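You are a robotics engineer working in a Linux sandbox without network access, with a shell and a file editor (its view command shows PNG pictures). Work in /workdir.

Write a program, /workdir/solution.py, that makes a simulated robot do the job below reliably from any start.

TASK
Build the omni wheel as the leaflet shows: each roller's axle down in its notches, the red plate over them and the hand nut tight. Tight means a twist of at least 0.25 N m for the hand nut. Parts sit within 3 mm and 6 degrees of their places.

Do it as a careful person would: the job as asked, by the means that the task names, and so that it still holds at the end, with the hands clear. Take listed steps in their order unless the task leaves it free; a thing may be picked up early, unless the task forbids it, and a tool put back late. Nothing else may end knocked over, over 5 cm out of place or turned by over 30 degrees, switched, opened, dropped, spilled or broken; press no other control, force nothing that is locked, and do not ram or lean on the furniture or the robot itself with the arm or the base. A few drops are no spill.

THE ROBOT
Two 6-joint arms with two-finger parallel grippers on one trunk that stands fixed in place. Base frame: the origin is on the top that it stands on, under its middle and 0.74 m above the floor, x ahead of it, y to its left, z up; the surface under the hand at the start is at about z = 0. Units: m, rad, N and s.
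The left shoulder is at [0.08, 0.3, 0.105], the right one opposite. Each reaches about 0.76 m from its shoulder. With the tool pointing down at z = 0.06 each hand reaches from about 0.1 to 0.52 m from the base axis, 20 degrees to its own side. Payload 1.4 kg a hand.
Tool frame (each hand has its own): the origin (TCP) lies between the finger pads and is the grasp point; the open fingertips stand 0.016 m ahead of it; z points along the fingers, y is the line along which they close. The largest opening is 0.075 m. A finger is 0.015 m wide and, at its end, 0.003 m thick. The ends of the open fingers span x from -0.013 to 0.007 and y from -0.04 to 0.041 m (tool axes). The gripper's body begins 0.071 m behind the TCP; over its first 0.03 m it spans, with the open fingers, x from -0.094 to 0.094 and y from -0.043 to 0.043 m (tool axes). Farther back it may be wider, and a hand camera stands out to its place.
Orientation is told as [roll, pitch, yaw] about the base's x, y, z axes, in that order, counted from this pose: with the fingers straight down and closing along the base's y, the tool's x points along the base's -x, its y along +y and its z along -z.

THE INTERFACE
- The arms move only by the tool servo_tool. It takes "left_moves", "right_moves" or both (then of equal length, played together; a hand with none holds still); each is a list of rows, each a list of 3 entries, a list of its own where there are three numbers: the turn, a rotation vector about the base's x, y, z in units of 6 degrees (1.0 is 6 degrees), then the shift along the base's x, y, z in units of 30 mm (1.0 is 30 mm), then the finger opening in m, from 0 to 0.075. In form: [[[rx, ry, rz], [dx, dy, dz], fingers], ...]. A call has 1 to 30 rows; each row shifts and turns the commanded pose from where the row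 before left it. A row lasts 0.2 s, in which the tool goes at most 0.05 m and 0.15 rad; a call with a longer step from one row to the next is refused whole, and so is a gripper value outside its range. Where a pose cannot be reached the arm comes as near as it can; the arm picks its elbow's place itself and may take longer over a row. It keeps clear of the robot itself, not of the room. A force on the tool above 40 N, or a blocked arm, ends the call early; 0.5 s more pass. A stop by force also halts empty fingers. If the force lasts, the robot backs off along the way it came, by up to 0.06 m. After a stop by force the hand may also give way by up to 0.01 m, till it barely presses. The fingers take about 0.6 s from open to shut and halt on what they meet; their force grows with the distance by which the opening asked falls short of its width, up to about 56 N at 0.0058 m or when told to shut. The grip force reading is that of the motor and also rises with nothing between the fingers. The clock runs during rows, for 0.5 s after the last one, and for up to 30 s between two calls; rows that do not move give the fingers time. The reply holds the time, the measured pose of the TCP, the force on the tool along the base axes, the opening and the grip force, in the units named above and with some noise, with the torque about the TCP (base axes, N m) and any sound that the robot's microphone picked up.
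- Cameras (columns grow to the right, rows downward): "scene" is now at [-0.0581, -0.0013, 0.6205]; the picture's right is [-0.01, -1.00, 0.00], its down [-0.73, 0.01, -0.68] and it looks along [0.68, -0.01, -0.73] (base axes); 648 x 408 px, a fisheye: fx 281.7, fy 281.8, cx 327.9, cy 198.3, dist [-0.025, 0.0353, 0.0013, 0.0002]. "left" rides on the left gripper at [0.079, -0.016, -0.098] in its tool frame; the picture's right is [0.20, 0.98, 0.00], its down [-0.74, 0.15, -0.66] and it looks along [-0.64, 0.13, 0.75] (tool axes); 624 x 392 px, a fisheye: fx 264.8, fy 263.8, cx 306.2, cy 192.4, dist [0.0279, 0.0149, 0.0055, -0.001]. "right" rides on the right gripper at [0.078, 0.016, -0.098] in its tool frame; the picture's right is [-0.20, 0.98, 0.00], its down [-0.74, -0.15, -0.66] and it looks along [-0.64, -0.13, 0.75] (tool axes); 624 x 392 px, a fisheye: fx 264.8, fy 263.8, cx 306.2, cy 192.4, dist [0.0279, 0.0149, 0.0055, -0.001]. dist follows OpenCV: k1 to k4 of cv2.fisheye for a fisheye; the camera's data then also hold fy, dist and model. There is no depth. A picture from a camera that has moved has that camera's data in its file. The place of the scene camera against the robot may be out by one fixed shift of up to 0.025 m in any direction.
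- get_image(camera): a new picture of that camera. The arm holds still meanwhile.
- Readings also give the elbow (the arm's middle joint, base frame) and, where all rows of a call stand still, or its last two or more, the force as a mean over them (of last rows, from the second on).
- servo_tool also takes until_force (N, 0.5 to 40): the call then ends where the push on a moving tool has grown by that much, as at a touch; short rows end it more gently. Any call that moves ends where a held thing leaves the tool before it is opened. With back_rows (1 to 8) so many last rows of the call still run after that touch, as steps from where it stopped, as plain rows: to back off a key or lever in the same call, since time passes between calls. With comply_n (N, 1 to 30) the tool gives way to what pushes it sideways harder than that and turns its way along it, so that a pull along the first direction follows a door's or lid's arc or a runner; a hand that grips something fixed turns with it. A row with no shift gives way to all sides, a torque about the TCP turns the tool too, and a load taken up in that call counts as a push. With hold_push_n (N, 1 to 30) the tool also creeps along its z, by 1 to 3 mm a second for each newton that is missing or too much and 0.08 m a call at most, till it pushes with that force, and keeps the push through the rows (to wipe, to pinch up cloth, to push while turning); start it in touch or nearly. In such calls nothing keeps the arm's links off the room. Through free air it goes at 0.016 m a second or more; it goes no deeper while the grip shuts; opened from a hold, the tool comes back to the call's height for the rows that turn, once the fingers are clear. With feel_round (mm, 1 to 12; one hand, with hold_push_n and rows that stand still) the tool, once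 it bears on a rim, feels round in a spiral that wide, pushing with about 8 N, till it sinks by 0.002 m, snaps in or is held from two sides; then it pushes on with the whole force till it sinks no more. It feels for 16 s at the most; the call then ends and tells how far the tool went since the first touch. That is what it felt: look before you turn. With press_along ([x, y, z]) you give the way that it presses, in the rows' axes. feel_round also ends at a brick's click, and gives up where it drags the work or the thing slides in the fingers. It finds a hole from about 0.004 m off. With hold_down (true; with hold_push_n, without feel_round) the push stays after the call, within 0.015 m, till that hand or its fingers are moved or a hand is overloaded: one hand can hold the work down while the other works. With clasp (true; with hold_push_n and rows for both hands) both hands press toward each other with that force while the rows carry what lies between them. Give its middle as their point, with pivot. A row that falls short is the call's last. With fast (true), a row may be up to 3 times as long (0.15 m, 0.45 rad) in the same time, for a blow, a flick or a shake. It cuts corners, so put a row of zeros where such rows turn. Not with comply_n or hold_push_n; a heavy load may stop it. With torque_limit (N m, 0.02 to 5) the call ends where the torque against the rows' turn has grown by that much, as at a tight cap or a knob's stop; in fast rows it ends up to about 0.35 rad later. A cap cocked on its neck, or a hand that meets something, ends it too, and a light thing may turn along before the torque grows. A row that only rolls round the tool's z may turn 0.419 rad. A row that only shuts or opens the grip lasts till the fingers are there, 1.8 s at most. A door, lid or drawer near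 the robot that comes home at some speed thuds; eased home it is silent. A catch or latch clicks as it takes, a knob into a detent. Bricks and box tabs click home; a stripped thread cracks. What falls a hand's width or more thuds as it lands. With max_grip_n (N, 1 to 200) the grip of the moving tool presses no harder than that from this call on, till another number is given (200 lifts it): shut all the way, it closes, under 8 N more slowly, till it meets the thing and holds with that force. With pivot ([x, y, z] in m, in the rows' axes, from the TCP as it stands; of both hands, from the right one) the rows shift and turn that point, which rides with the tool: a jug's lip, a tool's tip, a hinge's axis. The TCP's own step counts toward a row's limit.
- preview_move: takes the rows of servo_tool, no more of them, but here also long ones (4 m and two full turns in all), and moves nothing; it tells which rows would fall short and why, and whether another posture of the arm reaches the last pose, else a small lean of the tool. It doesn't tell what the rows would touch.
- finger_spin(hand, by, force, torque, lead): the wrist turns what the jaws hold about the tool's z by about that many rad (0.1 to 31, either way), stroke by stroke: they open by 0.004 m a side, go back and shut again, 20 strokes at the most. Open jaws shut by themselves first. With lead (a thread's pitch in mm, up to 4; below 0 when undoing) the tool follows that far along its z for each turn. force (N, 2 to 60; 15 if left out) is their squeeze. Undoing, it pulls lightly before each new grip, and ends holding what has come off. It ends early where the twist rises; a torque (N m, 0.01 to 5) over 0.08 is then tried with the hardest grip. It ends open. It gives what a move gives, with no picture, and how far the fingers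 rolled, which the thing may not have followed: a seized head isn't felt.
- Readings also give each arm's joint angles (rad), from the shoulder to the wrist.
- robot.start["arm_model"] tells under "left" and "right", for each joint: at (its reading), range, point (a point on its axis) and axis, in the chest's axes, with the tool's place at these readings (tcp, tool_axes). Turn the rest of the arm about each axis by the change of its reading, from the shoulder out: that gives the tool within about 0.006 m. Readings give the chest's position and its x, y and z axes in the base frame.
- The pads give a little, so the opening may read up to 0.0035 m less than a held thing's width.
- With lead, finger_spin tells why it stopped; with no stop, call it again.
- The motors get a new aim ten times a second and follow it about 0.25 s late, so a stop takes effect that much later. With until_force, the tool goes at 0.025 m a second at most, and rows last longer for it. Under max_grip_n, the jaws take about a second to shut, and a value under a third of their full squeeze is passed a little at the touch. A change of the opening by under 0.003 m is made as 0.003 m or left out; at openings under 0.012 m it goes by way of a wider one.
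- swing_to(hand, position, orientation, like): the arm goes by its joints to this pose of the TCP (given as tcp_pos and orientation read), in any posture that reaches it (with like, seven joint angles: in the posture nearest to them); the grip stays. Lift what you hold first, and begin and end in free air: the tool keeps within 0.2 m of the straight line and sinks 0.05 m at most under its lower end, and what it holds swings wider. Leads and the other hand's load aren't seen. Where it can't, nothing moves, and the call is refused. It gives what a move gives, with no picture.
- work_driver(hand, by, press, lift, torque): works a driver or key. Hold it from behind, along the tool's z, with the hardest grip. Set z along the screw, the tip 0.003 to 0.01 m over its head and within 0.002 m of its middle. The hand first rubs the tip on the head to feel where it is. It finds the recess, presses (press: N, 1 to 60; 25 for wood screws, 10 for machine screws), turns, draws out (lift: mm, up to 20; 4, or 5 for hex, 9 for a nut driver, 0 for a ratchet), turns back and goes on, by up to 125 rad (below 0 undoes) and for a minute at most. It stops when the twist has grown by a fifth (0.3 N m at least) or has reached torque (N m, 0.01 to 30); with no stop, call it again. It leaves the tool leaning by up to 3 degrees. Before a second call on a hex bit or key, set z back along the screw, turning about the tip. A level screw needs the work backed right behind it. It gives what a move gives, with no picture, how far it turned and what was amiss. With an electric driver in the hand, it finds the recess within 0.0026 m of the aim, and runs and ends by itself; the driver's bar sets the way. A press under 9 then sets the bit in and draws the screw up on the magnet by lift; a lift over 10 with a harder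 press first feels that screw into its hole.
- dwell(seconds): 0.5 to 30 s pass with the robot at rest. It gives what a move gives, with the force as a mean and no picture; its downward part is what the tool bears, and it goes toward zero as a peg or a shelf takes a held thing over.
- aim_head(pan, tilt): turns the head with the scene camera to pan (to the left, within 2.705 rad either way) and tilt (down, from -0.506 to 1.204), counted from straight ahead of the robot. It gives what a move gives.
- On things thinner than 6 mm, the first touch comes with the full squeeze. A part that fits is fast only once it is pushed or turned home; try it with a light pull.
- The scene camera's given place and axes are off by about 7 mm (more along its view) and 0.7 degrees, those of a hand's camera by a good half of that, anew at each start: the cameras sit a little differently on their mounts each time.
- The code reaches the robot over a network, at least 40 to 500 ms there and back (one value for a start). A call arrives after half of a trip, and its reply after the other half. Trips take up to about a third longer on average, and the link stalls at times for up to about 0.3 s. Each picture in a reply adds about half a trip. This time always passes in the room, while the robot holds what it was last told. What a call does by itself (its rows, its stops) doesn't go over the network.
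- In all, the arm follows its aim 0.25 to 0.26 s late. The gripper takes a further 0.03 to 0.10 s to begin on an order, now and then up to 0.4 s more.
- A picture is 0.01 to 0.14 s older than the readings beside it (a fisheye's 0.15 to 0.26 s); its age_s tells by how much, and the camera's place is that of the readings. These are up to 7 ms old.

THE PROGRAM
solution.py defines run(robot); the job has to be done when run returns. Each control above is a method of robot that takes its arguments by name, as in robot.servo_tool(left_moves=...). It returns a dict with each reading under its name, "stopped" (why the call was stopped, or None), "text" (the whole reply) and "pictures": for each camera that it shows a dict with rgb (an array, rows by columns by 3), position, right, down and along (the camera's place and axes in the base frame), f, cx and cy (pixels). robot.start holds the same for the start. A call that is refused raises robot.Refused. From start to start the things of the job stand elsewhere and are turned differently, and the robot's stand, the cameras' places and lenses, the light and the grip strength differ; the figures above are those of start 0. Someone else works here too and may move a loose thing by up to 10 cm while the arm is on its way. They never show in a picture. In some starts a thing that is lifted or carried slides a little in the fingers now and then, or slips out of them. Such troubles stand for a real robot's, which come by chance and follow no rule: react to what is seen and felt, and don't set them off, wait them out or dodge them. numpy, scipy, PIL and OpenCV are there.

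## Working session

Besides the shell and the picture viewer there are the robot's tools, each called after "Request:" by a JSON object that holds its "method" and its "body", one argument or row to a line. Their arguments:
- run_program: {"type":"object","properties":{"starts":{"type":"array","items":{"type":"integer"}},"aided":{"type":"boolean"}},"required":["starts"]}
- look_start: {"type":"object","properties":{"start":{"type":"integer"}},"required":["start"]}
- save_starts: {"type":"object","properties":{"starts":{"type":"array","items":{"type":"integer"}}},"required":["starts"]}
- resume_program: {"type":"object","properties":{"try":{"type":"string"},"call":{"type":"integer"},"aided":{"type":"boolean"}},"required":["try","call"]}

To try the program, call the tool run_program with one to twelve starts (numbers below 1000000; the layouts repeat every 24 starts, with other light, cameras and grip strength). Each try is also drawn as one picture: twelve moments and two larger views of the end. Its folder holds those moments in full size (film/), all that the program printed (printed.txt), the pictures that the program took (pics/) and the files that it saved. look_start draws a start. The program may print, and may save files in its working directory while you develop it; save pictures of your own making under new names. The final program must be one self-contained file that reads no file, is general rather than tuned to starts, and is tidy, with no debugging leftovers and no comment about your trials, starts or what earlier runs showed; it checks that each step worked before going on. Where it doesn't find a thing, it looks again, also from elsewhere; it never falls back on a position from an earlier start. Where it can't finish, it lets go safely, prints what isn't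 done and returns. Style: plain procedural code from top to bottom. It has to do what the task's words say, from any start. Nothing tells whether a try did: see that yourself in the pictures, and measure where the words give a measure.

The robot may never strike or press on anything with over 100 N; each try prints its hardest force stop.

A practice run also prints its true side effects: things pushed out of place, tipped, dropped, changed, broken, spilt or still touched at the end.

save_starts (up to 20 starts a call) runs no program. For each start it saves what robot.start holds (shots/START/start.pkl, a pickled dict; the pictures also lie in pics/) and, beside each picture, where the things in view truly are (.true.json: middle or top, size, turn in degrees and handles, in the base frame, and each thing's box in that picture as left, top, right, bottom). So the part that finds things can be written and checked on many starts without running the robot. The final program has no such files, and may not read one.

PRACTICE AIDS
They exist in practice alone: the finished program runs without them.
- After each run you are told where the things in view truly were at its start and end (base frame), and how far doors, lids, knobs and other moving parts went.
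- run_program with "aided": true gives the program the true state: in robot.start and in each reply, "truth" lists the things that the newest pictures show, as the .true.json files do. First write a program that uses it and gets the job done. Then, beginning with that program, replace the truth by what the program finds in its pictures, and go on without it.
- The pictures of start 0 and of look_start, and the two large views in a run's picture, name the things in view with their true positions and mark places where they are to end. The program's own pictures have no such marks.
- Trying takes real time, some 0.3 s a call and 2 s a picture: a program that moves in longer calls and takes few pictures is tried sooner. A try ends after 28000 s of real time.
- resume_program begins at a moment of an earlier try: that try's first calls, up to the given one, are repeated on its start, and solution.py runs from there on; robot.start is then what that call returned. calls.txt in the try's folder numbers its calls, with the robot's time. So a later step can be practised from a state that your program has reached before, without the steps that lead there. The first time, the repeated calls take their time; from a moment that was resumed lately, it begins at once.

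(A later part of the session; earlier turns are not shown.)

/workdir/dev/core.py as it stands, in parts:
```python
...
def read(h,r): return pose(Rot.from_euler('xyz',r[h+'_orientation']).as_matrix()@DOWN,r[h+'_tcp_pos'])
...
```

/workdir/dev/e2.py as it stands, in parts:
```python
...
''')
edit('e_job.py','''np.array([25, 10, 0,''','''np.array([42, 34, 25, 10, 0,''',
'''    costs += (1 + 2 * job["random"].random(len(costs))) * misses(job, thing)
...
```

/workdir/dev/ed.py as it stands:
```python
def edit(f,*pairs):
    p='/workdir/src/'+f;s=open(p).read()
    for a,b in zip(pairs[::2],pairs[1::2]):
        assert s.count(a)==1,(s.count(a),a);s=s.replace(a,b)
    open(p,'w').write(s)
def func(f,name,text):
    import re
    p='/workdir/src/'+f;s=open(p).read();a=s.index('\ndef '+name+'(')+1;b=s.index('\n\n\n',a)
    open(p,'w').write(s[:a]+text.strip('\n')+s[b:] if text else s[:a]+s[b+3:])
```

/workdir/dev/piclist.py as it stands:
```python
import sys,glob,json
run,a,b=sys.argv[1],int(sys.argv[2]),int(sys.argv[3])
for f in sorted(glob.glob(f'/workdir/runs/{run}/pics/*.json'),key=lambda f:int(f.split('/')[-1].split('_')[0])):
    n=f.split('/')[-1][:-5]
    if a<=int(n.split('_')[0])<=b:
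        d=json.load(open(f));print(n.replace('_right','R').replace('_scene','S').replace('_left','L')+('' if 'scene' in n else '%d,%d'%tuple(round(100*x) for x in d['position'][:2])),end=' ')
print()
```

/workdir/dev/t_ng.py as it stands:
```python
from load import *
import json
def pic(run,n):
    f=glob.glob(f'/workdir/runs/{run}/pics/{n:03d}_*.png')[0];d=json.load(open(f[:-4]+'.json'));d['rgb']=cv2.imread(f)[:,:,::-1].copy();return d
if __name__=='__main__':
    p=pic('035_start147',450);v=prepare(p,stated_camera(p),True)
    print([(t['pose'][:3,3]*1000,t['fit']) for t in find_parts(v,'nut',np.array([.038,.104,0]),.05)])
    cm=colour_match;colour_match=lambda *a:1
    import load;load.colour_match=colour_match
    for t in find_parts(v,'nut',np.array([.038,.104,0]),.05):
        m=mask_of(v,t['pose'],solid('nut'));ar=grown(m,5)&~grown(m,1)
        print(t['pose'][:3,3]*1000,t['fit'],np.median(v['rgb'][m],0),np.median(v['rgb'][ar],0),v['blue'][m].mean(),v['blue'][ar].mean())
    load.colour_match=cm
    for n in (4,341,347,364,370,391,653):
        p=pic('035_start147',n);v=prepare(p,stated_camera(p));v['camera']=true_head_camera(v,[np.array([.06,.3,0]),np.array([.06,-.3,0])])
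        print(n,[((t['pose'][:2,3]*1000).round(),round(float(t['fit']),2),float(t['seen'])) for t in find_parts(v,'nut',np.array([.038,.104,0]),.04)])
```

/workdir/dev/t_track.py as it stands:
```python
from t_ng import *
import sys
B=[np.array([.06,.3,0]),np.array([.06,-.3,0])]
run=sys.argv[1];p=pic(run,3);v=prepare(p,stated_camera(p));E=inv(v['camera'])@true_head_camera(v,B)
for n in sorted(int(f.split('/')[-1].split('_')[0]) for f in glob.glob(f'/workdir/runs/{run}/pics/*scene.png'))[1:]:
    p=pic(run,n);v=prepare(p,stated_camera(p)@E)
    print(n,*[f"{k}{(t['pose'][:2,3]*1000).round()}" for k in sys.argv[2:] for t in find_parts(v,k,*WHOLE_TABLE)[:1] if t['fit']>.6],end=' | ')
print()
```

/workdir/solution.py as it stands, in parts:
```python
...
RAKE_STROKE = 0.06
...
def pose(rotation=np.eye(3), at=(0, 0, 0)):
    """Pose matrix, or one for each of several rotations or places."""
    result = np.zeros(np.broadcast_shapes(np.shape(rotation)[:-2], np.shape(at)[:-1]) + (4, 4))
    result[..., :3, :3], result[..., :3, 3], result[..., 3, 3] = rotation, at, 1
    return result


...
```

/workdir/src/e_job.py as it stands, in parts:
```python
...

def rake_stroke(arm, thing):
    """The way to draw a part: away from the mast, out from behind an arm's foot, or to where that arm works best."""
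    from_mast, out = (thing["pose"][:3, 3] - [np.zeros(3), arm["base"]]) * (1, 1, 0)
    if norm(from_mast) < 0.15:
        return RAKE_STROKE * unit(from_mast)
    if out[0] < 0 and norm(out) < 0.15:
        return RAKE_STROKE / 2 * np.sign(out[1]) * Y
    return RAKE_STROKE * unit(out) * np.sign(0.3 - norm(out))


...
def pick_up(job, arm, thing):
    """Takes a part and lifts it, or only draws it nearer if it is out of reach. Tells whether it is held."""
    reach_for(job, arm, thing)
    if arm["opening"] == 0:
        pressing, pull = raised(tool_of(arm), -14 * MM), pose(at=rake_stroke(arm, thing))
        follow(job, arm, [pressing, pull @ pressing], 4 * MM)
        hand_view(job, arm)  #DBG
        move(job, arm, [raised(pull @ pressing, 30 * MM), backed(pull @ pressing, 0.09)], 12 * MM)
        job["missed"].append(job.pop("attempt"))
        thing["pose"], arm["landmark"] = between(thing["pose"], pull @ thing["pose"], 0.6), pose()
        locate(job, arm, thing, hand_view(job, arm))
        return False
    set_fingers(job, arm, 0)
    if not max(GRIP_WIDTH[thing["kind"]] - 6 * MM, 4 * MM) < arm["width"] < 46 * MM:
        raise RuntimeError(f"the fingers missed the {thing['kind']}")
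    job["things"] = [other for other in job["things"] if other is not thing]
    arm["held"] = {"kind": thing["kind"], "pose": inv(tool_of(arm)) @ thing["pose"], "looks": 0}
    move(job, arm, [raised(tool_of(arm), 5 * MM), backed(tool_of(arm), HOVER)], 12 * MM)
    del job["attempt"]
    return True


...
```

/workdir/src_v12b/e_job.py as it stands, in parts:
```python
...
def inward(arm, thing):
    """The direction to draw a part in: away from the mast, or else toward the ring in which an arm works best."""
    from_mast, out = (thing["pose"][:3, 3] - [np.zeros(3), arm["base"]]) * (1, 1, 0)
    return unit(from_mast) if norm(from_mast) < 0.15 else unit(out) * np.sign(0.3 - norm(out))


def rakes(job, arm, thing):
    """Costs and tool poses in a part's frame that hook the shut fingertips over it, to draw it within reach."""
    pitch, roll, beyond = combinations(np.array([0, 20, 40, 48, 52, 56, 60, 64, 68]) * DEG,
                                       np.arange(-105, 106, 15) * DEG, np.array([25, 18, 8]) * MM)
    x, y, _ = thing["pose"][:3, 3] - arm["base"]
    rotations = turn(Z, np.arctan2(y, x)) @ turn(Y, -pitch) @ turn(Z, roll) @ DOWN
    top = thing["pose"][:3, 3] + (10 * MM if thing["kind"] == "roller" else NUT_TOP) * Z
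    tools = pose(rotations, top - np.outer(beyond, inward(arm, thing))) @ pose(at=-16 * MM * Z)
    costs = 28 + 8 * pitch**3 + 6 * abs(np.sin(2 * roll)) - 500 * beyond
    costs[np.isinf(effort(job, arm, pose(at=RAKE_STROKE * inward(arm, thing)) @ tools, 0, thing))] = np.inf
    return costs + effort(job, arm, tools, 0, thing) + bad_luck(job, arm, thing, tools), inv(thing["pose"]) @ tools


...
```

```bash
cd /workdir/dev && python - <<'E'
from ed import *
old=open('/workdir/src_v12b/e_job.py').read()
def get(n): a=old.index('\ndef '+n+'(')+1;return old[a:old.index('\n\n\n',a)]
func('e_job.py','rake_stroke',get('inward'));func('e_job.py','rakes',get('rakes'))
edit('e_job.py','pose(at=rake_stroke(arm, thing))','pose(at=RAKE_STROKE * inward(arm, thing))')
E
cd .. && ./clean.sh && diff sol_clean_048.py solution.py; awk 'length>120' solution.py; grep -n -E "debug|DBG|truth|open\(" solution.py; cp solution.py sol_clean_054.py; cp -r src src_v13
```

```text
 1634 11092 83794 solution.py
710c710
<         arm["width"] = reply[arm["name"] + "_grip_width"]
---
>         arm["width"], arm["push"] = reply[arm["name"] + "_grip_width"], reply[arm["name"] + "_ft_force"][2]
1130a1131
>     costs += askew * np.maximum(abs(lean) / DEG - 10, 0) * 2  # the higher fingertip would pass over the axle's end
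1193,1194c1194,1199
<     move(job, arm, [backed(thing["pose"] @ hold, 15 * MM), thing["pose"] @ hold], 5 * MM)
<     if opening and difference(thing["pose"] @ hold, tool_of(arm))[0][2] > 8 * MM:
---
>     goal = thing["pose"] @ hold
>     move(job, arm, [backed(goal, 15 * MM), goal], 5 * MM)
>     too_high = (tool_of(arm) - goal)[2, 3]
>     if opening and too_high > 5 * MM and arm["push"] < 6:
>         move(job, arm, [raised(goal, -0.75 * too_high)], 5 * MM)
>     if opening and (tool_of(arm) - goal)[2, 3] > 8 * MM:
1337c1342
<     costs = costs + effort(job, arm, tools, arm["width"] + 8 * MM, job["wheel"])
---
>     costs = costs + effort(job, arm, raised(tools, min(height - HOVER, 0)), arm["width"] + 8 * MM, job["wheel"])
1338a1344
>         job["out of reach"] += 1
1476c1482
<         push = reply[arm["name"] + "_ft_force"][2]
---
>         push = arm["push"]
1527,1528c1533,1535
<             "wheel": None, "things": [], "missed": [], "setbacks": 0, "wheel moves": 0, "leaflet": None,
<             "idle twists": [], "filled": np.zeros(8, bool), "grid": grid, "bare": np.zeros(grid.shape[:2], bool)}
---
>             "wheel": None, "leaflet": None, "things": [], "missed": [], "idle twists": [],
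>             "setbacks": 0, "wheel moves": 0, "out of reach": 0,
>             "filled": np.zeros(8, bool), "grid": grid, "bare": np.zeros(grid.shape[:2], bool)}
1560c1567
<     if (worst > 5 or first - last < 130 * DEG) and job["wheel moves"] < 3:
---
>     if (worst > 5 or first - last < 130 * DEG or job["out of reach"] > 1) and job["wheel moves"] < 3:
1563c1570
<         job["wheel"]["fit"] = 0
---
>         job["wheel"]["fit"], job["out of reach"] = 0, 0
```

Request:
{"method": "run_program", "body": {
  "starts": [244,246,265,266,267,268,269,270,271,272,273,274]
}}

```text
start 244: the program ran to its end; ended at 923 s after 468 calls; force stops 0; side effects: none; picture: runs/054_start244/film.png
truly, at the start (base frame, m): omni wheel hub middle [0.385, -0.181, 0.026], turned -33.0 degrees; rubber roller middle [0.297, 0.124, 0.012], turned 119.0 degrees; rubber roller middle [0.263, -0.246, 0.012], turned 106.0 degrees; rubber roller middle [0.139, -0.206, 0.012], turned 36.0 degrees; rubber roller middle [0.252, -0.111, 0.012], turned 58.0 degrees; rubber roller middle [0.366, -0.036, 0.012], turned -64.0 degrees; rubber roller middle [0.431, -0.552, 0.012], turned -62.0 degrees; rubber roller middle [0.312, -0.418, 0.012], turned -71.0 degrees; rubber roller middle [0.548, -0.219, 0.012], turned 95.0 degrees; clamp plate middle [0.671, -0.386, 0.009], turned 169.0 degrees; hand nut middle [0.123, 0.204, 0.009], turned -68.0 degrees; roller rack middle [0.473, -0.326, 0.004], turned -45.0 degrees; leaflet middle [0.613, -0.005, 0.133], turned -42.0 degrees; roller rack middle [0.169, -0.022, 0.004], turned -45.0 degrees
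truly, at the end (base frame, m): omni wheel hub middle [0.388, -0.196, 0.026], turned 151.0 degrees; rubber roller middle [0.337, -0.168, 0.014], turned -119.0 degrees; rubber roller middle [0.332, -0.213, 0.014], turned -74.0 degrees; rubber roller middle [0.359, -0.247, 0.014], turned 151.0 degrees; rubber roller middle [0.438, -0.225, 0.014], turned -119.0 degrees; rubber roller middle [0.443, -0.181, 0.014], turned 106.0 degrees; rubber roller middle [0.371, -0.141, 0.014], turned -164.0 degrees; rubber roller middle [0.415, -0.146, 0.014], turned 151.0 degrees; rubber roller middle [0.404, -0.252, 0.014], turned -164.0 degrees; clamp plate middle [0.388, -0.196, 0.026], turned -29.0 degrees; hand nut middle [0.388, -0.196, 0.044], turned 164.0 degrees; roller rack middle [0.473, -0.326, 0.004], turned -45.0 degrees; roller rack middle [0.169, -0.022, 0.004], turned -45.0 degrees; leaflet middle [0.613, -0.005, 0.133], turned -42.0 degrees
The wheel is built; the nut took 0.48 N m.

start 246: the program ran to its end; ended at 1121 s after 627 calls; force stops 0; side effects: none; picture: runs/054_start246/film.png
truly, at the start (base frame, m): omni wheel hub middle [0.365, -0.12, 0.026], turned -45.0 degrees; rubber roller middle [0.184, -0.134, 0.012], turned 27.0 degrees; rubber roller middle [0.296, -0.027, 0.012], turned 17.0 degrees; rubber roller middle [-0.014, 0.216, 0.012], turned 99.0 degrees; rubber roller middle [0.105, 0.069, 0.012], turned 173.0 degrees; rubber roller middle [0.441, -0.225, 0.012], turned -99.0 degrees; rubber roller middle [0.595, -0.332, 0.012], turned 6.0 degrees; rubber roller middle [0.301, -0.331, 0.012], turned -146.0 degrees; rubber roller middle [0.233, -0.184, 0.012], turned -117.0 degrees; clamp plate middle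 [0.674, -0.438, 0.009], turned 121.0 degrees; hand nut middle [0.224, 0.155, 0.009], turned 124.0 degrees; roller rack middle [0.473, -0.326, 0.004], turned -45.0 degrees; leaflet middle [0.531, 0.063, 0.133], turned -34.0 degrees; roller rack middle [0.169, -0.022, 0.004], turned -45.0 degrees
truly, at the end (base frame, m): omni wheel hub middle [0.356, -0.118, 0.026], turned -137.0 degrees; rubber roller middle [0.316, -0.075, 0.014], turned -137.0 degrees; rubber roller middle [0.413, -0.12, 0.014], turned -92.0 degrees; rubber roller middle [0.298, -0.116, 0.014], turned 88.0 degrees; rubber roller middle [0.395, -0.161, 0.014], turned 43.0 degrees; rubber roller middle [0.354, -0.176, 0.014], turned 178.0 degrees; rubber roller middle [0.313, -0.158, 0.014], turned -47.0 degrees; rubber roller middle [0.358, -0.06, 0.014], turned 178.0 degrees; rubber roller middle [0.398, -0.079, 0.014], turned 133.0 degrees; clamp plate middle [0.356, -0.118, 0.026], turned 133.0 degrees; hand nut middle [0.356, -0.118, 0.044], turned 84.0 degrees; roller rack middle [0.473, -0.326, 0.004], turned -45.0 degrees; roller rack middle [0.169, -0.022, 0.004], turned -45.0 degrees; leaflet middle [0.531, 0.063, 0.133], turned -34.0 degrees
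Setback: the roller is not where it was last seen
Setback: the left arm fell short by 19 mm
Setback: the left arm finds no free way
Setback: the left arm fell short by 39 mm
The wheel is built; the nut took 0.45 N m.

start 265: the program ran to its end; ended at 951 s after 477 calls; force stops 0; side effects: none; picture: runs/054_start265/film.png
truly, at the start (base frame, m): omni wheel hub middle [0.331, -0.255, 0.026], turned 37.0 degrees; rubber roller middle [0.195, -0.333, 0.012], turned 37.0 degrees; rubber roller middle [0.128, 0.072, 0.012], turned 158.0 degrees; rubber roller middle [0.307, -0.101, 0.012], turned -22.0 degrees; rubber roller middle [0.246, -0.047, 0.012], turned -67.0 degrees; rubber roller middle [0.154, -0.246, 0.012], turned -138.0 degrees; rubber roller middle [0.406, -0.18, 0.012], turned -25.0 degrees; rubber roller middle [0.268, -0.498, 0.012], turned 73.0 degrees; rubber roller middle [0.41, -0.507, 0.012], turned 26.0 degrees; clamp plate middle [0.652, -0.438, 0.009], turned 117.0 degrees; hand nut middle [0.088, -0.014, 0.009], turned 125.0 degrees; leaflet middle [0.483, -0.05, 0.133], turned -46.0 degrees; roller rack middle [0.473, -0.397, 0.004], turned -45.0 degrees; roller rack middle [0.169, -0.093, 0.004], turned -45.0 degrees
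truly, at the end (base frame, m): omni wheel hub middle [0.321, -0.262, 0.026], turned 177.0 degrees; rubber roller middle [0.365, -0.223, 0.014], turned 131.0 degrees; rubber roller middle [0.318, -0.319, 0.014], turned -3.0 degrees; rubber roller middle [0.263, -0.259, 0.014], turned 87.0 degrees; rubber roller middle [0.36, -0.305, 0.014], turned 42.0 degrees; rubber roller middle [0.282, -0.219, 0.014], turned 41.0 degrees; rubber roller middle [0.278, -0.301, 0.014], turned 131.0 degrees; rubber roller middle [0.379, -0.265, 0.014], turned -94.0 degrees; rubber roller middle [0.324, -0.204, 0.014], turned 176.0 degrees; clamp plate middle [0.321, -0.262, 0.026], turned -93.0 degrees; hand nut middle [0.321, -0.262, 0.044], turned 62.0 degrees; roller rack middle [0.473, -0.397, 0.004], turned -45.0 degrees; roller rack middle [0.165, -0.095, 0.004], turned -45.0 degrees; leaflet middle [0.483, -0.05, 0.133], turned -46.0 degrees
The wheel is built; the nut took 0.49 N m.

start 266: the program ran to its end; ended at 1281 s after 604 calls; force stops 0; side effects: none; picture: runs/054_start266/film.png
truly, at the start (base frame, m): omni wheel hub middle [0.251, -0.227, 0.026], turned -13.0 degrees; rubber roller middle [0.148, -0.136, 0.017], turned 82.0 degrees; rubber roller middle [0.319, -0.111, 0.012], turned -15.0 degrees; rubber roller middle [0.345, -0.014, 0.012], turned -46.0 degrees; rubber roller middle [0.396, -0.195, 0.012], turned -32.0 degrees; rubber roller middle [0.313, -0.393, 0.012], turned 103.0 degrees; rubber roller middle [0.381, -0.07, 0.012], turned 133.0 degrees; rubber roller middle [0.491, -0.179, 0.012], turned -153.0 degrees; rubber roller middle [0.41, -0.13, 0.012], turned -52.0 degrees; clamp plate middle [0.609,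 -0.238, 0.009], turned 42.0 degrees; hand nut middle [0.274, 0.087, 0.009], turned 158.0 degrees; roller rack middle [0.473, -0.326, 0.004], turned -45.0 degrees; leaflet middle [0.514, 0.103, 0.133], turned -42.0 degrees; roller rack middle [0.135, -0.089, 0.004], turned -16.0 degrees
truly, at the end (base frame, m): omni wheel hub middle [0.143, 0.063, 0.026], turned -143.0 degrees; rubber roller middle [0.15, 0.12, 0.014], turned -8.0 degrees; rubber roller middle [0.108, 0.109, 0.014], turned -143.0 degrees; rubber roller middle [0.135, 0.005, 0.014], turned 173.0 degrees; rubber roller middle [0.178, 0.017, 0.014], turned -143.0 degrees; rubber roller middle [0.189, 0.098, 0.014], turned 127.0 degrees; rubber roller middle [0.085, 0.071, 0.014], turned -98.0 degrees; rubber roller middle [0.2, 0.055, 0.014], turned 82.0 degrees; rubber roller middle [0.097, 0.028, 0.014], turned -53.0 degrees; clamp plate middle [0.143, 0.063, 0.026], turned -52.0 degrees; hand nut middle [0.143, 0.063, 0.044], turned -169.0 degrees; roller rack middle [0.473, -0.326, 0.004], turned -45.0 degrees; roller rack middle [0.133, -0.088, 0.004], turned -17.0 degrees; leaflet middle [0.514, 0.103, 0.133], turned -42.0 degrees
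Setback: the roller doesn't go down into its notches
Setback: the roller could not be lined up with its place
Setback: the fingers missed the nut
The wheel is built; the nut took 0.44 N m.

start 267: the program ran to its end; ended at 916 s after 490 calls; force stops 0; side effects: none; picture: runs/054_start267/film.png
truly, at the start (base frame, m): omni wheel hub middle [0.309, -0.296, 0.026], turned 52.0 degrees; rubber roller middle [0.245, -0.133, 0.012], turned -6.0 degrees; rubber roller middle [0.134, -0.14, 0.012], turned -7.0 degrees; rubber roller middle [0.454, -0.139, 0.012], turned -92.0 degrees; rubber roller middle [0.376, -0.106, 0.012], turned -50.0 degrees; rubber roller middle [0.708, -0.264, 0.012], turned -136.0 degrees; rubber roller middle [0.575, -0.363, 0.012], turned -97.0 degrees; rubber roller middle [0.625, -0.276, 0.012], turned -97.0 degrees; rubber roller middle [0.392, -0.197, 0.012], turned -68.0 degrees; clamp plate middle [0.563, -0.578, 0.009], turned -20.0 degrees; hand nut middle [0.038, 0.104, 0.009], turned -61.0 degrees; roller rack middle [0.473, -0.326, 0.004], turned -45.0 degrees; leaflet middle [0.481, 0.097, 0.133], turned -53.0 degrees; roller rack middle [0.169, -0.022, 0.004], turned -45.0 degrees
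truly, at the end (base frame, m): omni wheel hub middle [0.319, -0.305, 0.026], turned -66.0 degrees; rubber roller middle [0.372, -0.327, 0.014], turned -111.0 degrees; rubber roller middle [0.342, -0.359, 0.014], turned 24.0 degrees; rubber roller middle [0.265, -0.329, 0.014], turned 113.0 degrees; rubber roller middle [0.372, -0.282, 0.014], turned 114.0 degrees; rubber roller middle [0.295, -0.253, 0.014], turned 23.0 degrees; rubber roller middle [0.265, -0.285, 0.014], turned 69.0 degrees; rubber roller middle [0.34, -0.252, 0.014], turned 158.0 degrees; rubber roller middle [0.298, -0.36, 0.014], turned 159.0 degrees; clamp plate middle [0.319, -0.305, 0.026], turned -156.0 degrees; hand nut middle [0.319, -0.305, 0.044], turned -91.0 degrees; roller rack middle [0.473, -0.326, 0.004], turned -45.0 degrees; roller rack middle [0.169, -0.022, 0.004], turned -45.0 degrees; leaflet middle [0.481, 0.097, 0.133], turned -53.0 degrees
The wheel is built; the nut took 0.50 N m.

start 268: the program ran to its end; ended at 965 s after 440 calls; force stops 0; side effects: none; picture: runs/054_start268/film.png
truly, at the start (base frame, m): omni wheel hub middle [0.385, -0.181, 0.026], turned -33.0 degrees; rubber roller middle [0.297, 0.124, 0.012], turned 119.0 degrees; rubber roller middle [0.263, -0.246, 0.012], turned 106.0 degrees; rubber roller middle [0.139, -0.206, 0.012], turned 36.0 degrees; rubber roller middle [0.252, -0.111, 0.012], turned 58.0 degrees; rubber roller middle [0.366, -0.036, 0.012], turned -64.0 degrees; rubber roller middle [0.431, -0.552, 0.012], turned -62.0 degrees; rubber roller middle [0.312, -0.418, 0.012], turned -71.0 degrees; rubber roller middle [0.548, -0.219, 0.012], turned 95.0 degrees; clamp plate middle [0.671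, -0.386, 0.009], turned 169.0 degrees; hand nut middle [0.123, 0.204, 0.009], turned -68.0 degrees; roller rack middle [0.473, -0.326, 0.004], turned -45.0 degrees; leaflet middle [0.613, -0.005, 0.133], turned -42.0 degrees; roller rack middle [0.169, -0.022, 0.004], turned -45.0 degrees
truly, at the end (base frame, m): omni wheel hub middle [0.39, -0.174, 0.026], turned -156.0 degrees; rubber roller middle [0.337, -0.197, 0.014], turned -65.0 degrees; rubber roller middle [0.411, -0.12, 0.014], turned -21.0 degrees; rubber roller middle [0.413, -0.227, 0.014], turned -157.0 degrees; rubber roller middle [0.443, -0.151, 0.014], turned -67.0 degrees; rubber roller middle [0.369, -0.228, 0.014], turned 159.0 degrees; rubber roller middle [0.336, -0.153, 0.014], turned -112.0 degrees; rubber roller middle [0.367, -0.121, 0.014], turned -157.0 degrees; rubber roller middle [0.444, -0.195, 0.014], turned -112.0 degrees; clamp plate middle [0.39, -0.174, 0.026], turned 24.0 degrees; hand nut middle [0.39, -0.174, 0.044], turned -134.0 degrees; roller rack middle [0.473, -0.326, 0.004], turned -45.0 degrees; roller rack middle [0.169, -0.022, 0.004], turned -45.0 degrees; leaflet middle [0.613, -0.005, 0.133], turned -42.0 degrees
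The wheel is built; the nut took 0.42 N m.

start 269: the program ran to its end; ended at 1060 s after 461 calls; force stops 0; side effects: none; picture: runs/054_start269/film.png
truly, at the start (base frame, m): omni wheel hub middle [0.308, -0.277, 0.026], turned -56.0 degrees; rubber roller middle [0.486, -0.203, 0.012], turned -168.0 degrees; rubber roller middle [0.379, -0.119, 0.012], turned -126.0 degrees; rubber roller middle [0.115, -0.02, 0.012], turned -169.0 degrees; rubber roller middle [0.393, -0.201, 0.012], turned -96.0 degrees; rubber roller middle [0.417, -0.434, 0.012], turned -106.0 degrees; rubber roller middle [0.585, -0.278, 0.012], turned -65.0 degrees; rubber roller middle [0.777, -0.349, 0.012], turned -167.0 degrees; rubber roller middle [0.521, -0.509, 0.012], turned -134.0 degrees; clamp plate middle [0.626, -0.596, 0.009], turned -49.0 degrees; hand nut middle [0.261, 0.122, 0.009], turned 161.0 degrees; roller rack middle [0.508, -0.361, 0.004], turned -45.0 degrees; leaflet middle [0.626, -0.05, 0.133], turned -37.0 degrees; roller rack middle [0.204, -0.057, 0.004], turned -45.0 degrees
truly, at the end (base frame, m): omni wheel hub middle [0.309, -0.272, 0.026], turned 172.0 degrees; rubber roller middle [0.343, -0.318, 0.014], turned 37.0 degrees; rubber roller middle [0.366, -0.28, 0.014], turned 82.0 degrees; rubber roller middle [0.355, -0.237, 0.014], turned -53.0 degrees; rubber roller middle [0.262, -0.307, 0.014], turned 127.0 degrees; rubber roller middle [0.301, -0.329, 0.014], turned 172.0 degrees; rubber roller middle [0.251, -0.264, 0.014], turned 82.0 degrees; rubber roller middle [0.316, -0.214, 0.014], turned -8.0 degrees; rubber roller middle [0.274, -0.225, 0.014], turned 37.0 degrees; clamp plate middle [0.309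, -0.272, 0.026], turned 172.0 degrees; hand nut middle [0.309, -0.272, 0.044], turned 148.0 degrees; roller rack middle [0.508, -0.361, 0.004], turned -45.0 degrees; roller rack middle [0.204, -0.057, 0.004], turned -45.0 degrees
Setback: the roller is not where it was last seen
The wheel is built; the nut took 0.46 N m.

start 270: the program ran to its end; ended at 996 s after 488 calls; force stops 0; side effects: none; picture: runs/054_start270/film.png
truly, at the start (base frame, m): omni wheel hub middle [0.365, -0.12, 0.026], turned -45.0 degrees; rubber roller middle [0.184, -0.134, 0.012], turned 27.0 degrees; rubber roller middle [0.296, -0.027, 0.012], turned 17.0 degrees; rubber roller middle [-0.014, 0.216, 0.012], turned 99.0 degrees; rubber roller middle [0.105, 0.069, 0.012], turned 173.0 degrees; rubber roller middle [0.441, -0.225, 0.012], turned -99.0 degrees; rubber roller middle [0.595, -0.332, 0.012], turned 6.0 degrees; rubber roller middle [0.301, -0.331, 0.012], turned -146.0 degrees; rubber roller middle [0.233, -0.184, 0.012], turned -117.0 degrees; clamp plate middle [0.674, -0.438, 0.009], turned 121.0 degrees; hand nut middle [0.224, 0.155, 0.009], turned 124.0 degrees; roller rack middle [0.473, -0.326, 0.004], turned -45.0 degrees; leaflet middle [0.531, 0.063, 0.133], turned -34.0 degrees; roller rack middle [0.169, -0.022, 0.004], turned -45.0 degrees
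truly, at the end (base frame, m): omni wheel hub middle [0.379, -0.131, 0.026], turned 133.0 degrees; rubber roller middle [0.421, -0.092, 0.014], turned 133.0 degrees; rubber roller middle [0.377, -0.19, 0.014], turned 178.0 degrees; rubber roller middle [0.381, -0.074, 0.014], turned -2.0 degrees; rubber roller middle [0.336, -0.171, 0.014], turned -47.0 degrees; rubber roller middle [0.321, -0.13, 0.014], turned 88.0 degrees; rubber roller middle [0.339, -0.089, 0.014], turned -137.0 degrees; rubber roller middle [0.436, -0.133, 0.014], turned 88.0 degrees; rubber roller middle [0.418, -0.174, 0.014], turned 43.0 degrees; clamp plate middle [0.379, -0.131, 0.026], turned -47.0 degrees; hand nut middle [0.379, -0.131, 0.044], turned -124.0 degrees; roller rack middle [0.473, -0.326, 0.004], turned -45.0 degrees; roller rack middle [0.169, -0.022, 0.004], turned -45.0 degrees; leaflet middle [0.531, 0.063, 0.133], turned -34.0 degrees
The wheel is built; the nut took 0.43 N m.

start 271: the program ran to its end; ended at 1031 s after 473 calls; force stops 0; side effects: none; picture: runs/054_start271/film.png
truly, at the start (base frame, m): omni wheel hub middle [0.312, -0.253, 0.026], turned 136.0 degrees; rubber roller middle [0.112, -0.081, 0.017], turned -133.0 degrees; rubber roller middle [0.197, -0.031, 0.012], turned -19.0 degrees; rubber roller middle [0.256, -0.392, 0.012], turned -57.0 degrees; rubber roller middle [0.282, -0.125, 0.012], turned 61.0 degrees; rubber roller middle [0.553, -0.437, 0.012], turned -159.0 degrees; rubber roller middle [0.184, -0.488, 0.012], turned -19.0 degrees; rubber roller middle [0.49, -0.309, 0.012], turned 32.0 degrees; rubber roller middle [0.601, -0.536, 0.012], turned 13.0 degrees; clamp plate middle [0.453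, -0.58, 0.009], turned 125.0 degrees; hand nut middle [0.15, -0.256, 0.009], turned 84.0 degrees; leaflet middle [0.363, -0.004, 0.133], turned -45.0 degrees; roller rack middle [0.402, -0.397, 0.004], turned -45.0 degrees; roller rack middle [0.098, -0.093, 0.004], turned -45.0 degrees
truly, at the end (base frame, m): omni wheel hub middle [0.317, -0.259, 0.026], turned -41.0 degrees; rubber roller middle [0.355, -0.215, 0.014], turned -41.0 degrees; rubber roller middle [0.375, -0.255, 0.014], turned 94.0 degrees; rubber roller middle [0.313, -0.201, 0.014], turned 4.0 degrees; rubber roller middle [0.361, -0.297, 0.014], turned -131.0 degrees; rubber roller middle [0.259, -0.264, 0.014], turned 94.0 degrees; rubber roller middle [0.321, -0.317, 0.014], turned -176.0 degrees; rubber roller middle [0.273, -0.221, 0.014], turned -131.0 degrees; rubber roller middle [0.279, -0.303, 0.014], turned 139.0 degrees; clamp plate middle [0.317, -0.259, 0.026], turned -41.0 degrees; hand nut middle [0.317, -0.259, 0.044], turned 40.0 degrees; roller rack middle [0.402, -0.397, 0.004], turned -45.0 degrees; leaflet middle [0.363, -0.004, 0.133], turned -45.0 degrees; roller rack middle [0.098, -0.092, 0.004], turned -45.0 degrees
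The wheel is built; the nut took 0.42 N m.

start 272: the program ran to its end; ended at 989 s after 457 calls; force stops 0; side effects: none; picture: runs/054_start272/film.png
truly, at the start (base frame, m): omni wheel hub middle [0.335, -0.166, 0.026], turned 85.0 degrees; rubber roller middle [0.147, -0.061, 0.012], turned 4.0 degrees; rubber roller middle [0.359, 0.165, 0.012], turned 117.0 degrees; rubber roller middle [0.349, -0.271, 0.012], turned -12.0 degrees; rubber roller middle [0.359, -0.04, 0.012], turned 38.0 degrees; rubber roller middle [0.196, -0.303, 0.012], turned -163.0 degrees; rubber roller middle [0.091, -0.496, 0.012], turned -56.0 degrees; rubber roller middle [0.213, -0.2, 0.012], turned -87.0 degrees; rubber roller middle [0.416, -0.439, 0.012], turned 26.0 degrees; clamp plate middle [0.194, -0.599, 0.009], turned 178.0 degrees; hand nut middle [0.376, 0.088, 0.009], turned -30.0 degrees; roller rack middle [0.246, -0.425, 0.004], turned -66.0 degrees; leaflet middle [0.555, -0.116, 0.133], turned -79.0 degrees; roller rack middle [0.254, 0.015, 0.004], turned -90.0 degrees
truly, at the end (base frame, m): omni wheel hub middle [0.346, -0.179, 0.026], turned -98.0 degrees; rubber roller middle [0.338, -0.237, 0.014], turned 172.0 degrees; rubber roller middle [0.3, -0.215, 0.014], turned -53.0 degrees; rubber roller middle [0.354, -0.122, 0.014], turned 172.0 degrees; rubber roller middle [0.381, -0.225, 0.014], turned -143.0 degrees; rubber roller middle [0.392, -0.145, 0.014], turned -53.0 degrees; rubber roller middle [0.311, -0.133, 0.014], turned -143.0 degrees; rubber roller middle [0.403, -0.188, 0.014], turned 82.0 degrees; rubber roller middle [0.288, -0.172, 0.014], turned -98.0 degrees; clamp plate middle [0.346, -0.179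, 0.026], turned 82.0 degrees; hand nut middle [0.346, -0.179, 0.044], turned 175.0 degrees; roller rack middle [0.246, -0.425, 0.004], turned -66.0 degrees; leaflet middle [0.555, -0.116, 0.133], turned -79.0 degrees; roller rack middle [0.254, 0.015, 0.004], turned -90.0 degrees
The wheel is built; the nut took 0.46 N m.

start 273: the program ran to its end; ended at 794 s after 396 calls; force stops 0; side effects: none; picture: runs/054_start273/film.png
truly, at the start (base frame, m): omni wheel hub middle [0.269, -0.307, 0.026], turned -83.0 degrees; rubber roller middle [0.273, -0.015, 0.012], turned -7.0 degrees; rubber roller middle [0.338, -0.182, 0.012], turned 147.0 degrees; rubber roller middle [0.188, -0.079, 0.017], turned 35.0 degrees; rubber roller middle [0.43, -0.206, 0.012], turned -118.0 degrees; rubber roller middle [0.579, -0.24, 0.012], turned -61.0 degrees; rubber roller middle [0.473, -0.112, 0.012], turned -36.0 degrees; rubber roller middle [0.509, -0.182, 0.012], turned 42.0 degrees; rubber roller middle [0.403, -0.43, 0.012], turned -125.0 degrees; clamp plate middle [0.628, -0.536, 0.009], turned 87.0 degrees; hand nut middle [0.127, 0.089, 0.009], turned 154.0 degrees; roller rack middle [0.508, -0.361, 0.004], turned -45.0 degrees; leaflet middle [0.548, 0.057, 0.133], turned -33.0 degrees; roller rack middle [0.158, -0.073, 0.004], turned -16.0 degrees
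truly, at the end (base frame, m): omni wheel hub middle [0.301, -0.365, 0.026], turned 100.0 degrees; rubber roller middle [0.244, -0.375, 0.014], turned 100.0 degrees; rubber roller middle [0.268, -0.413, 0.014], turned -35.0 degrees; rubber roller middle [0.359, -0.356, 0.014], turned 99.0 degrees; rubber roller middle [0.312, -0.422, 0.014], turned 10.0 degrees; rubber roller middle [0.349, -0.399, 0.014], turned -125.0 degrees; rubber roller middle [0.335, -0.318, 0.014], turned 145.0 degrees; rubber roller middle [0.292, -0.309, 0.014], turned -170.0 degrees; rubber roller middle [0.254, -0.332, 0.014], turned 55.0 degrees; clamp plate middle [0.302, -0.366, 0.026], turned -80.0 degrees; hand nut middle [0.301, -0.365, 0.044], turned -104.0 degrees; roller rack middle [0.158, -0.073, 0.004], turned -16.0 degrees; roller rack middle [0.508, -0.361, 0.004], turned -45.0 degrees; leaflet middle [0.548, 0.057, 0.133], turned -33.0 degrees
The wheel is built; the nut took 0.49 N m.

start 274: the program ran to its end; ended at 1014 s after 459 calls; force stops 0; side effects: none; picture: runs/054_start274/film.png
truly, at the start (base frame, m): omni wheel hub middle [0.386, -0.14, 0.026], turned 151.0 degrees; rubber roller middle [0.162, -0.215, 0.012], turned 59.0 degrees; rubber roller middle [0.217, -0.231, 0.012], turned -131.0 degrees; rubber roller middle [0.281, 0.188, 0.012], turned -130.0 degrees; rubber roller middle [0.317, -0.033, 0.012], turned -175.0 degrees; rubber roller middle [0.332, -0.285, 0.012], turned -104.0 degrees; rubber roller middle [0.291, -0.389, 0.012], turned -110.0 degrees; rubber roller middle [0.547, -0.204, 0.012], turned 129.0 degrees; rubber roller middle [0.458, -0.378, 0.017], turned 44.0 degrees; clamp plate middle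 [0.607, -0.409, 0.009], turned -134.0 degrees; hand nut middle [0.202, 0.116, 0.009], turned 60.0 degrees; roller rack middle [0.473, -0.326, 0.004], turned -45.0 degrees; leaflet middle [0.552, 0.059, 0.133], turned -35.0 degrees; roller rack middle [0.169, -0.022, 0.004], turned -45.0 degrees
truly, at the end (base frame, m): omni wheel hub middle [0.393, -0.137, 0.026], turned 2.0 degrees; rubber roller middle [0.354, -0.18, 0.014], turned -43.0 degrees; rubber roller middle [0.451, -0.136, 0.014], turned 92.0 degrees; rubber roller middle [0.351, -0.098, 0.014], turned 47.0 degrees; rubber roller middle [0.395, -0.196, 0.014], turned 2.0 degrees; rubber roller middle [0.433, -0.095, 0.014], turned 137.0 degrees; rubber roller middle [0.391, -0.08, 0.014], turned -178.0 degrees; rubber roller middle [0.436, -0.177, 0.014], turned 47.0 degrees; rubber roller middle [0.335, -0.14, 0.014], turned -88.0 degrees; clamp plate middle [0.393, -0.137, 0.026], turned 92.0 degrees; hand nut middle [0.393, -0.137, 0.044], turned -97.0 degrees; roller rack middle [0.473, -0.326, 0.004], turned -45.0 degrees; roller rack middle [0.169, -0.022, 0.004], turned -45.0 degrees; leaflet middle [0.552, 0.059, 0.133], turned -35.0 degrees
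The wheel is built; the nut took 0.44 N m.
```

View /workdir/runs/054_start266/film.png

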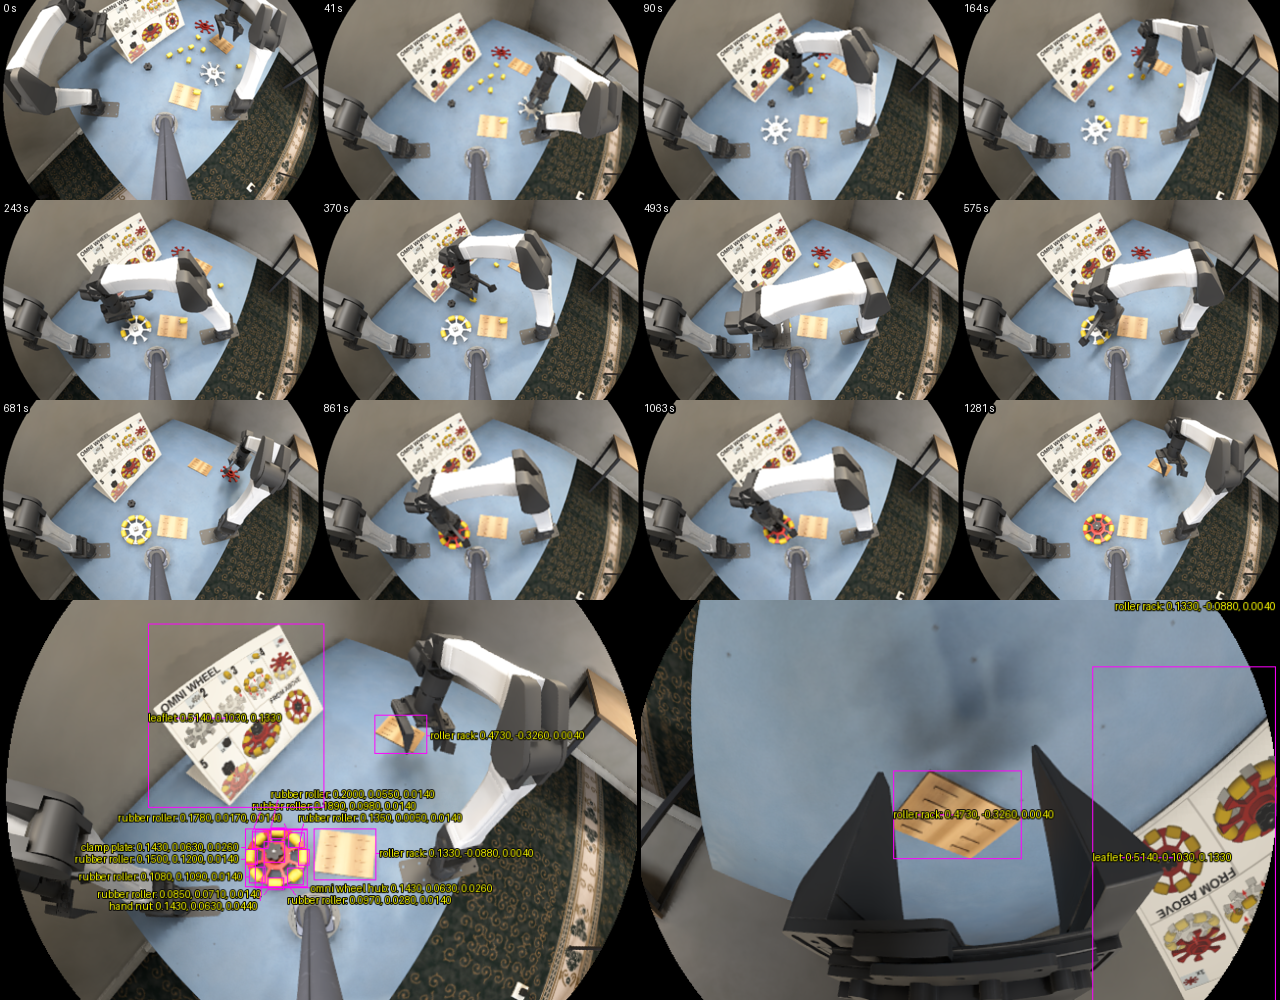

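```bash
cd /workdir/dev && timeout 120 python t_track.py 054_start266 hub wheel | head -c 1500; python piclist.py 054_start266 0 700 | head -c 4200
```

```text
3 hub[ 252. -228.] wheel[ 608. -237.] | 4 hub[ 252. -228.] wheel[ 608. -237.] | 9 hub[ 252. -228.] wheel[ 608. -237.] | 52 wheel[ 608. -237.] | 80 hub[138.  74.] | 105 hub[138.  74.] | 134 hub[138.  74.] wheel[ 608. -237.] | 161 hub[138.  74.] | 231 hub[138.  74.] | 237 hub[138.  74.] | 244 wheel[ 608. -237.] | 271 hub[138.  74.] wheel[ 608. -237.] | 297 hub[138.  74.] wheel[ 609. -237.] | 303 hub[138.  74.] | 310 wheel[ 608. -237.] | 334 wheel[ 608. -237.] | 357 wheel[ 608. -237.] | 386 wheel[ 608. -237.] | 407 hub[139.  73.] wheel[ 392. -499.] | 436 wheel[140.  73.] | 475 | 
000L19,28 000S 000R32,-28 003S 004S 006L19,28 008R32,-28 009S 013R19,-23 016R13,-32 019R15,-23 021R16,-24 025R14,-22 030R14,-22 044R6,12 048R18,6 051R15,3 052S 055R41,-14 057R41,-14 060R40,-14 065R40,-14 067R12,-1 070R11,-1 072R11,0 075R11,0 079R11,0 080S 083R24,-7 085R23,-7 090R23,-7 092R5,2 095R5,3 097R5,3 099R5,3 104R5,3 105S 107R34,-13 110R33,-13 112R33,-13 117R33,-13 119R1,13 121R2,14 124R2,14 126R2,14 128R2,14 133R2,14 134S 136R37,-6 138R37,-6 141R37,-6 145R37,-6 149R17,2 151R17,2 153R17,1 155R17,2 160R17,1 161S 164R31,-31 167R30,-32 169R30,-32 173R30,-32 177R18,-1 179R18,2 181R17,2 183R18,2 186R18,1 188R17,2 190R17,2 192R17,2 194R17,2 196R18,2 199R18,2 201R17,1 203R17,1 205R17,2 207R17,1 209R18,1 212R17,1 214R17,2 216R17,2 218R17,2 220R17,2 222R17,2 225R17,2 227R18,2 231S 237S 240R6,6 243R17,3 244S 247R37,-9 249R37,-9 251R37,-9 255R36,-9 258R20,7 260R20,7 262R20,7 264R20,7 266R20,7 270R20,7 271S 279R11,-22 283R9,-21 287R9,-21 291R9,-21 294R4,7 297S 303S 306R7,12 309R17,5 310S 312R20,-6 314R20,-6 316R20,-6 320R20,-6 322R6,-2 325R6,-2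 327R6,-2 329R6,-2 333R6,-1 334S 336R26,-20 338R27,-20 342R27,-20 345R5,9 348R3,9 350R4,10 352R4,10 356R4,10 357S 359R40,-18 361R40,-20 363R40,-20 367R40,-19 369R2,3 372R3,4 374R3,4 376R3,4 380R3,3 382R7,12 385R16,1 386S 388R49,-31 390R49,-21 392R47,-21 394R48,-21 399R47,-21 407S 409R35,-45 411R34,-45 413R34,-45 418R34,-45 419R34,-45 422R9,1 424R8,1 425R8,1 428R8,1 430R8,1 435R6,11 436S 438R21,14 440R19,14 442R19,14 447R19,15 450R21,6 452R20,7 454R20,7 456R20,7 464R7,15 475S 479R3,16 482R12,2 484R1,7 490R2,4 495R3,4 500R3,4 506R3,3 511R4,3 516R4,3 521R4,3 527R4,3 532R4,2 537R5,2 543R5,2 548R5,2 553R5,2 559R5,2 580R5,2 601R5,2 621R5,2 638R9,-1 649R16,-1 
```

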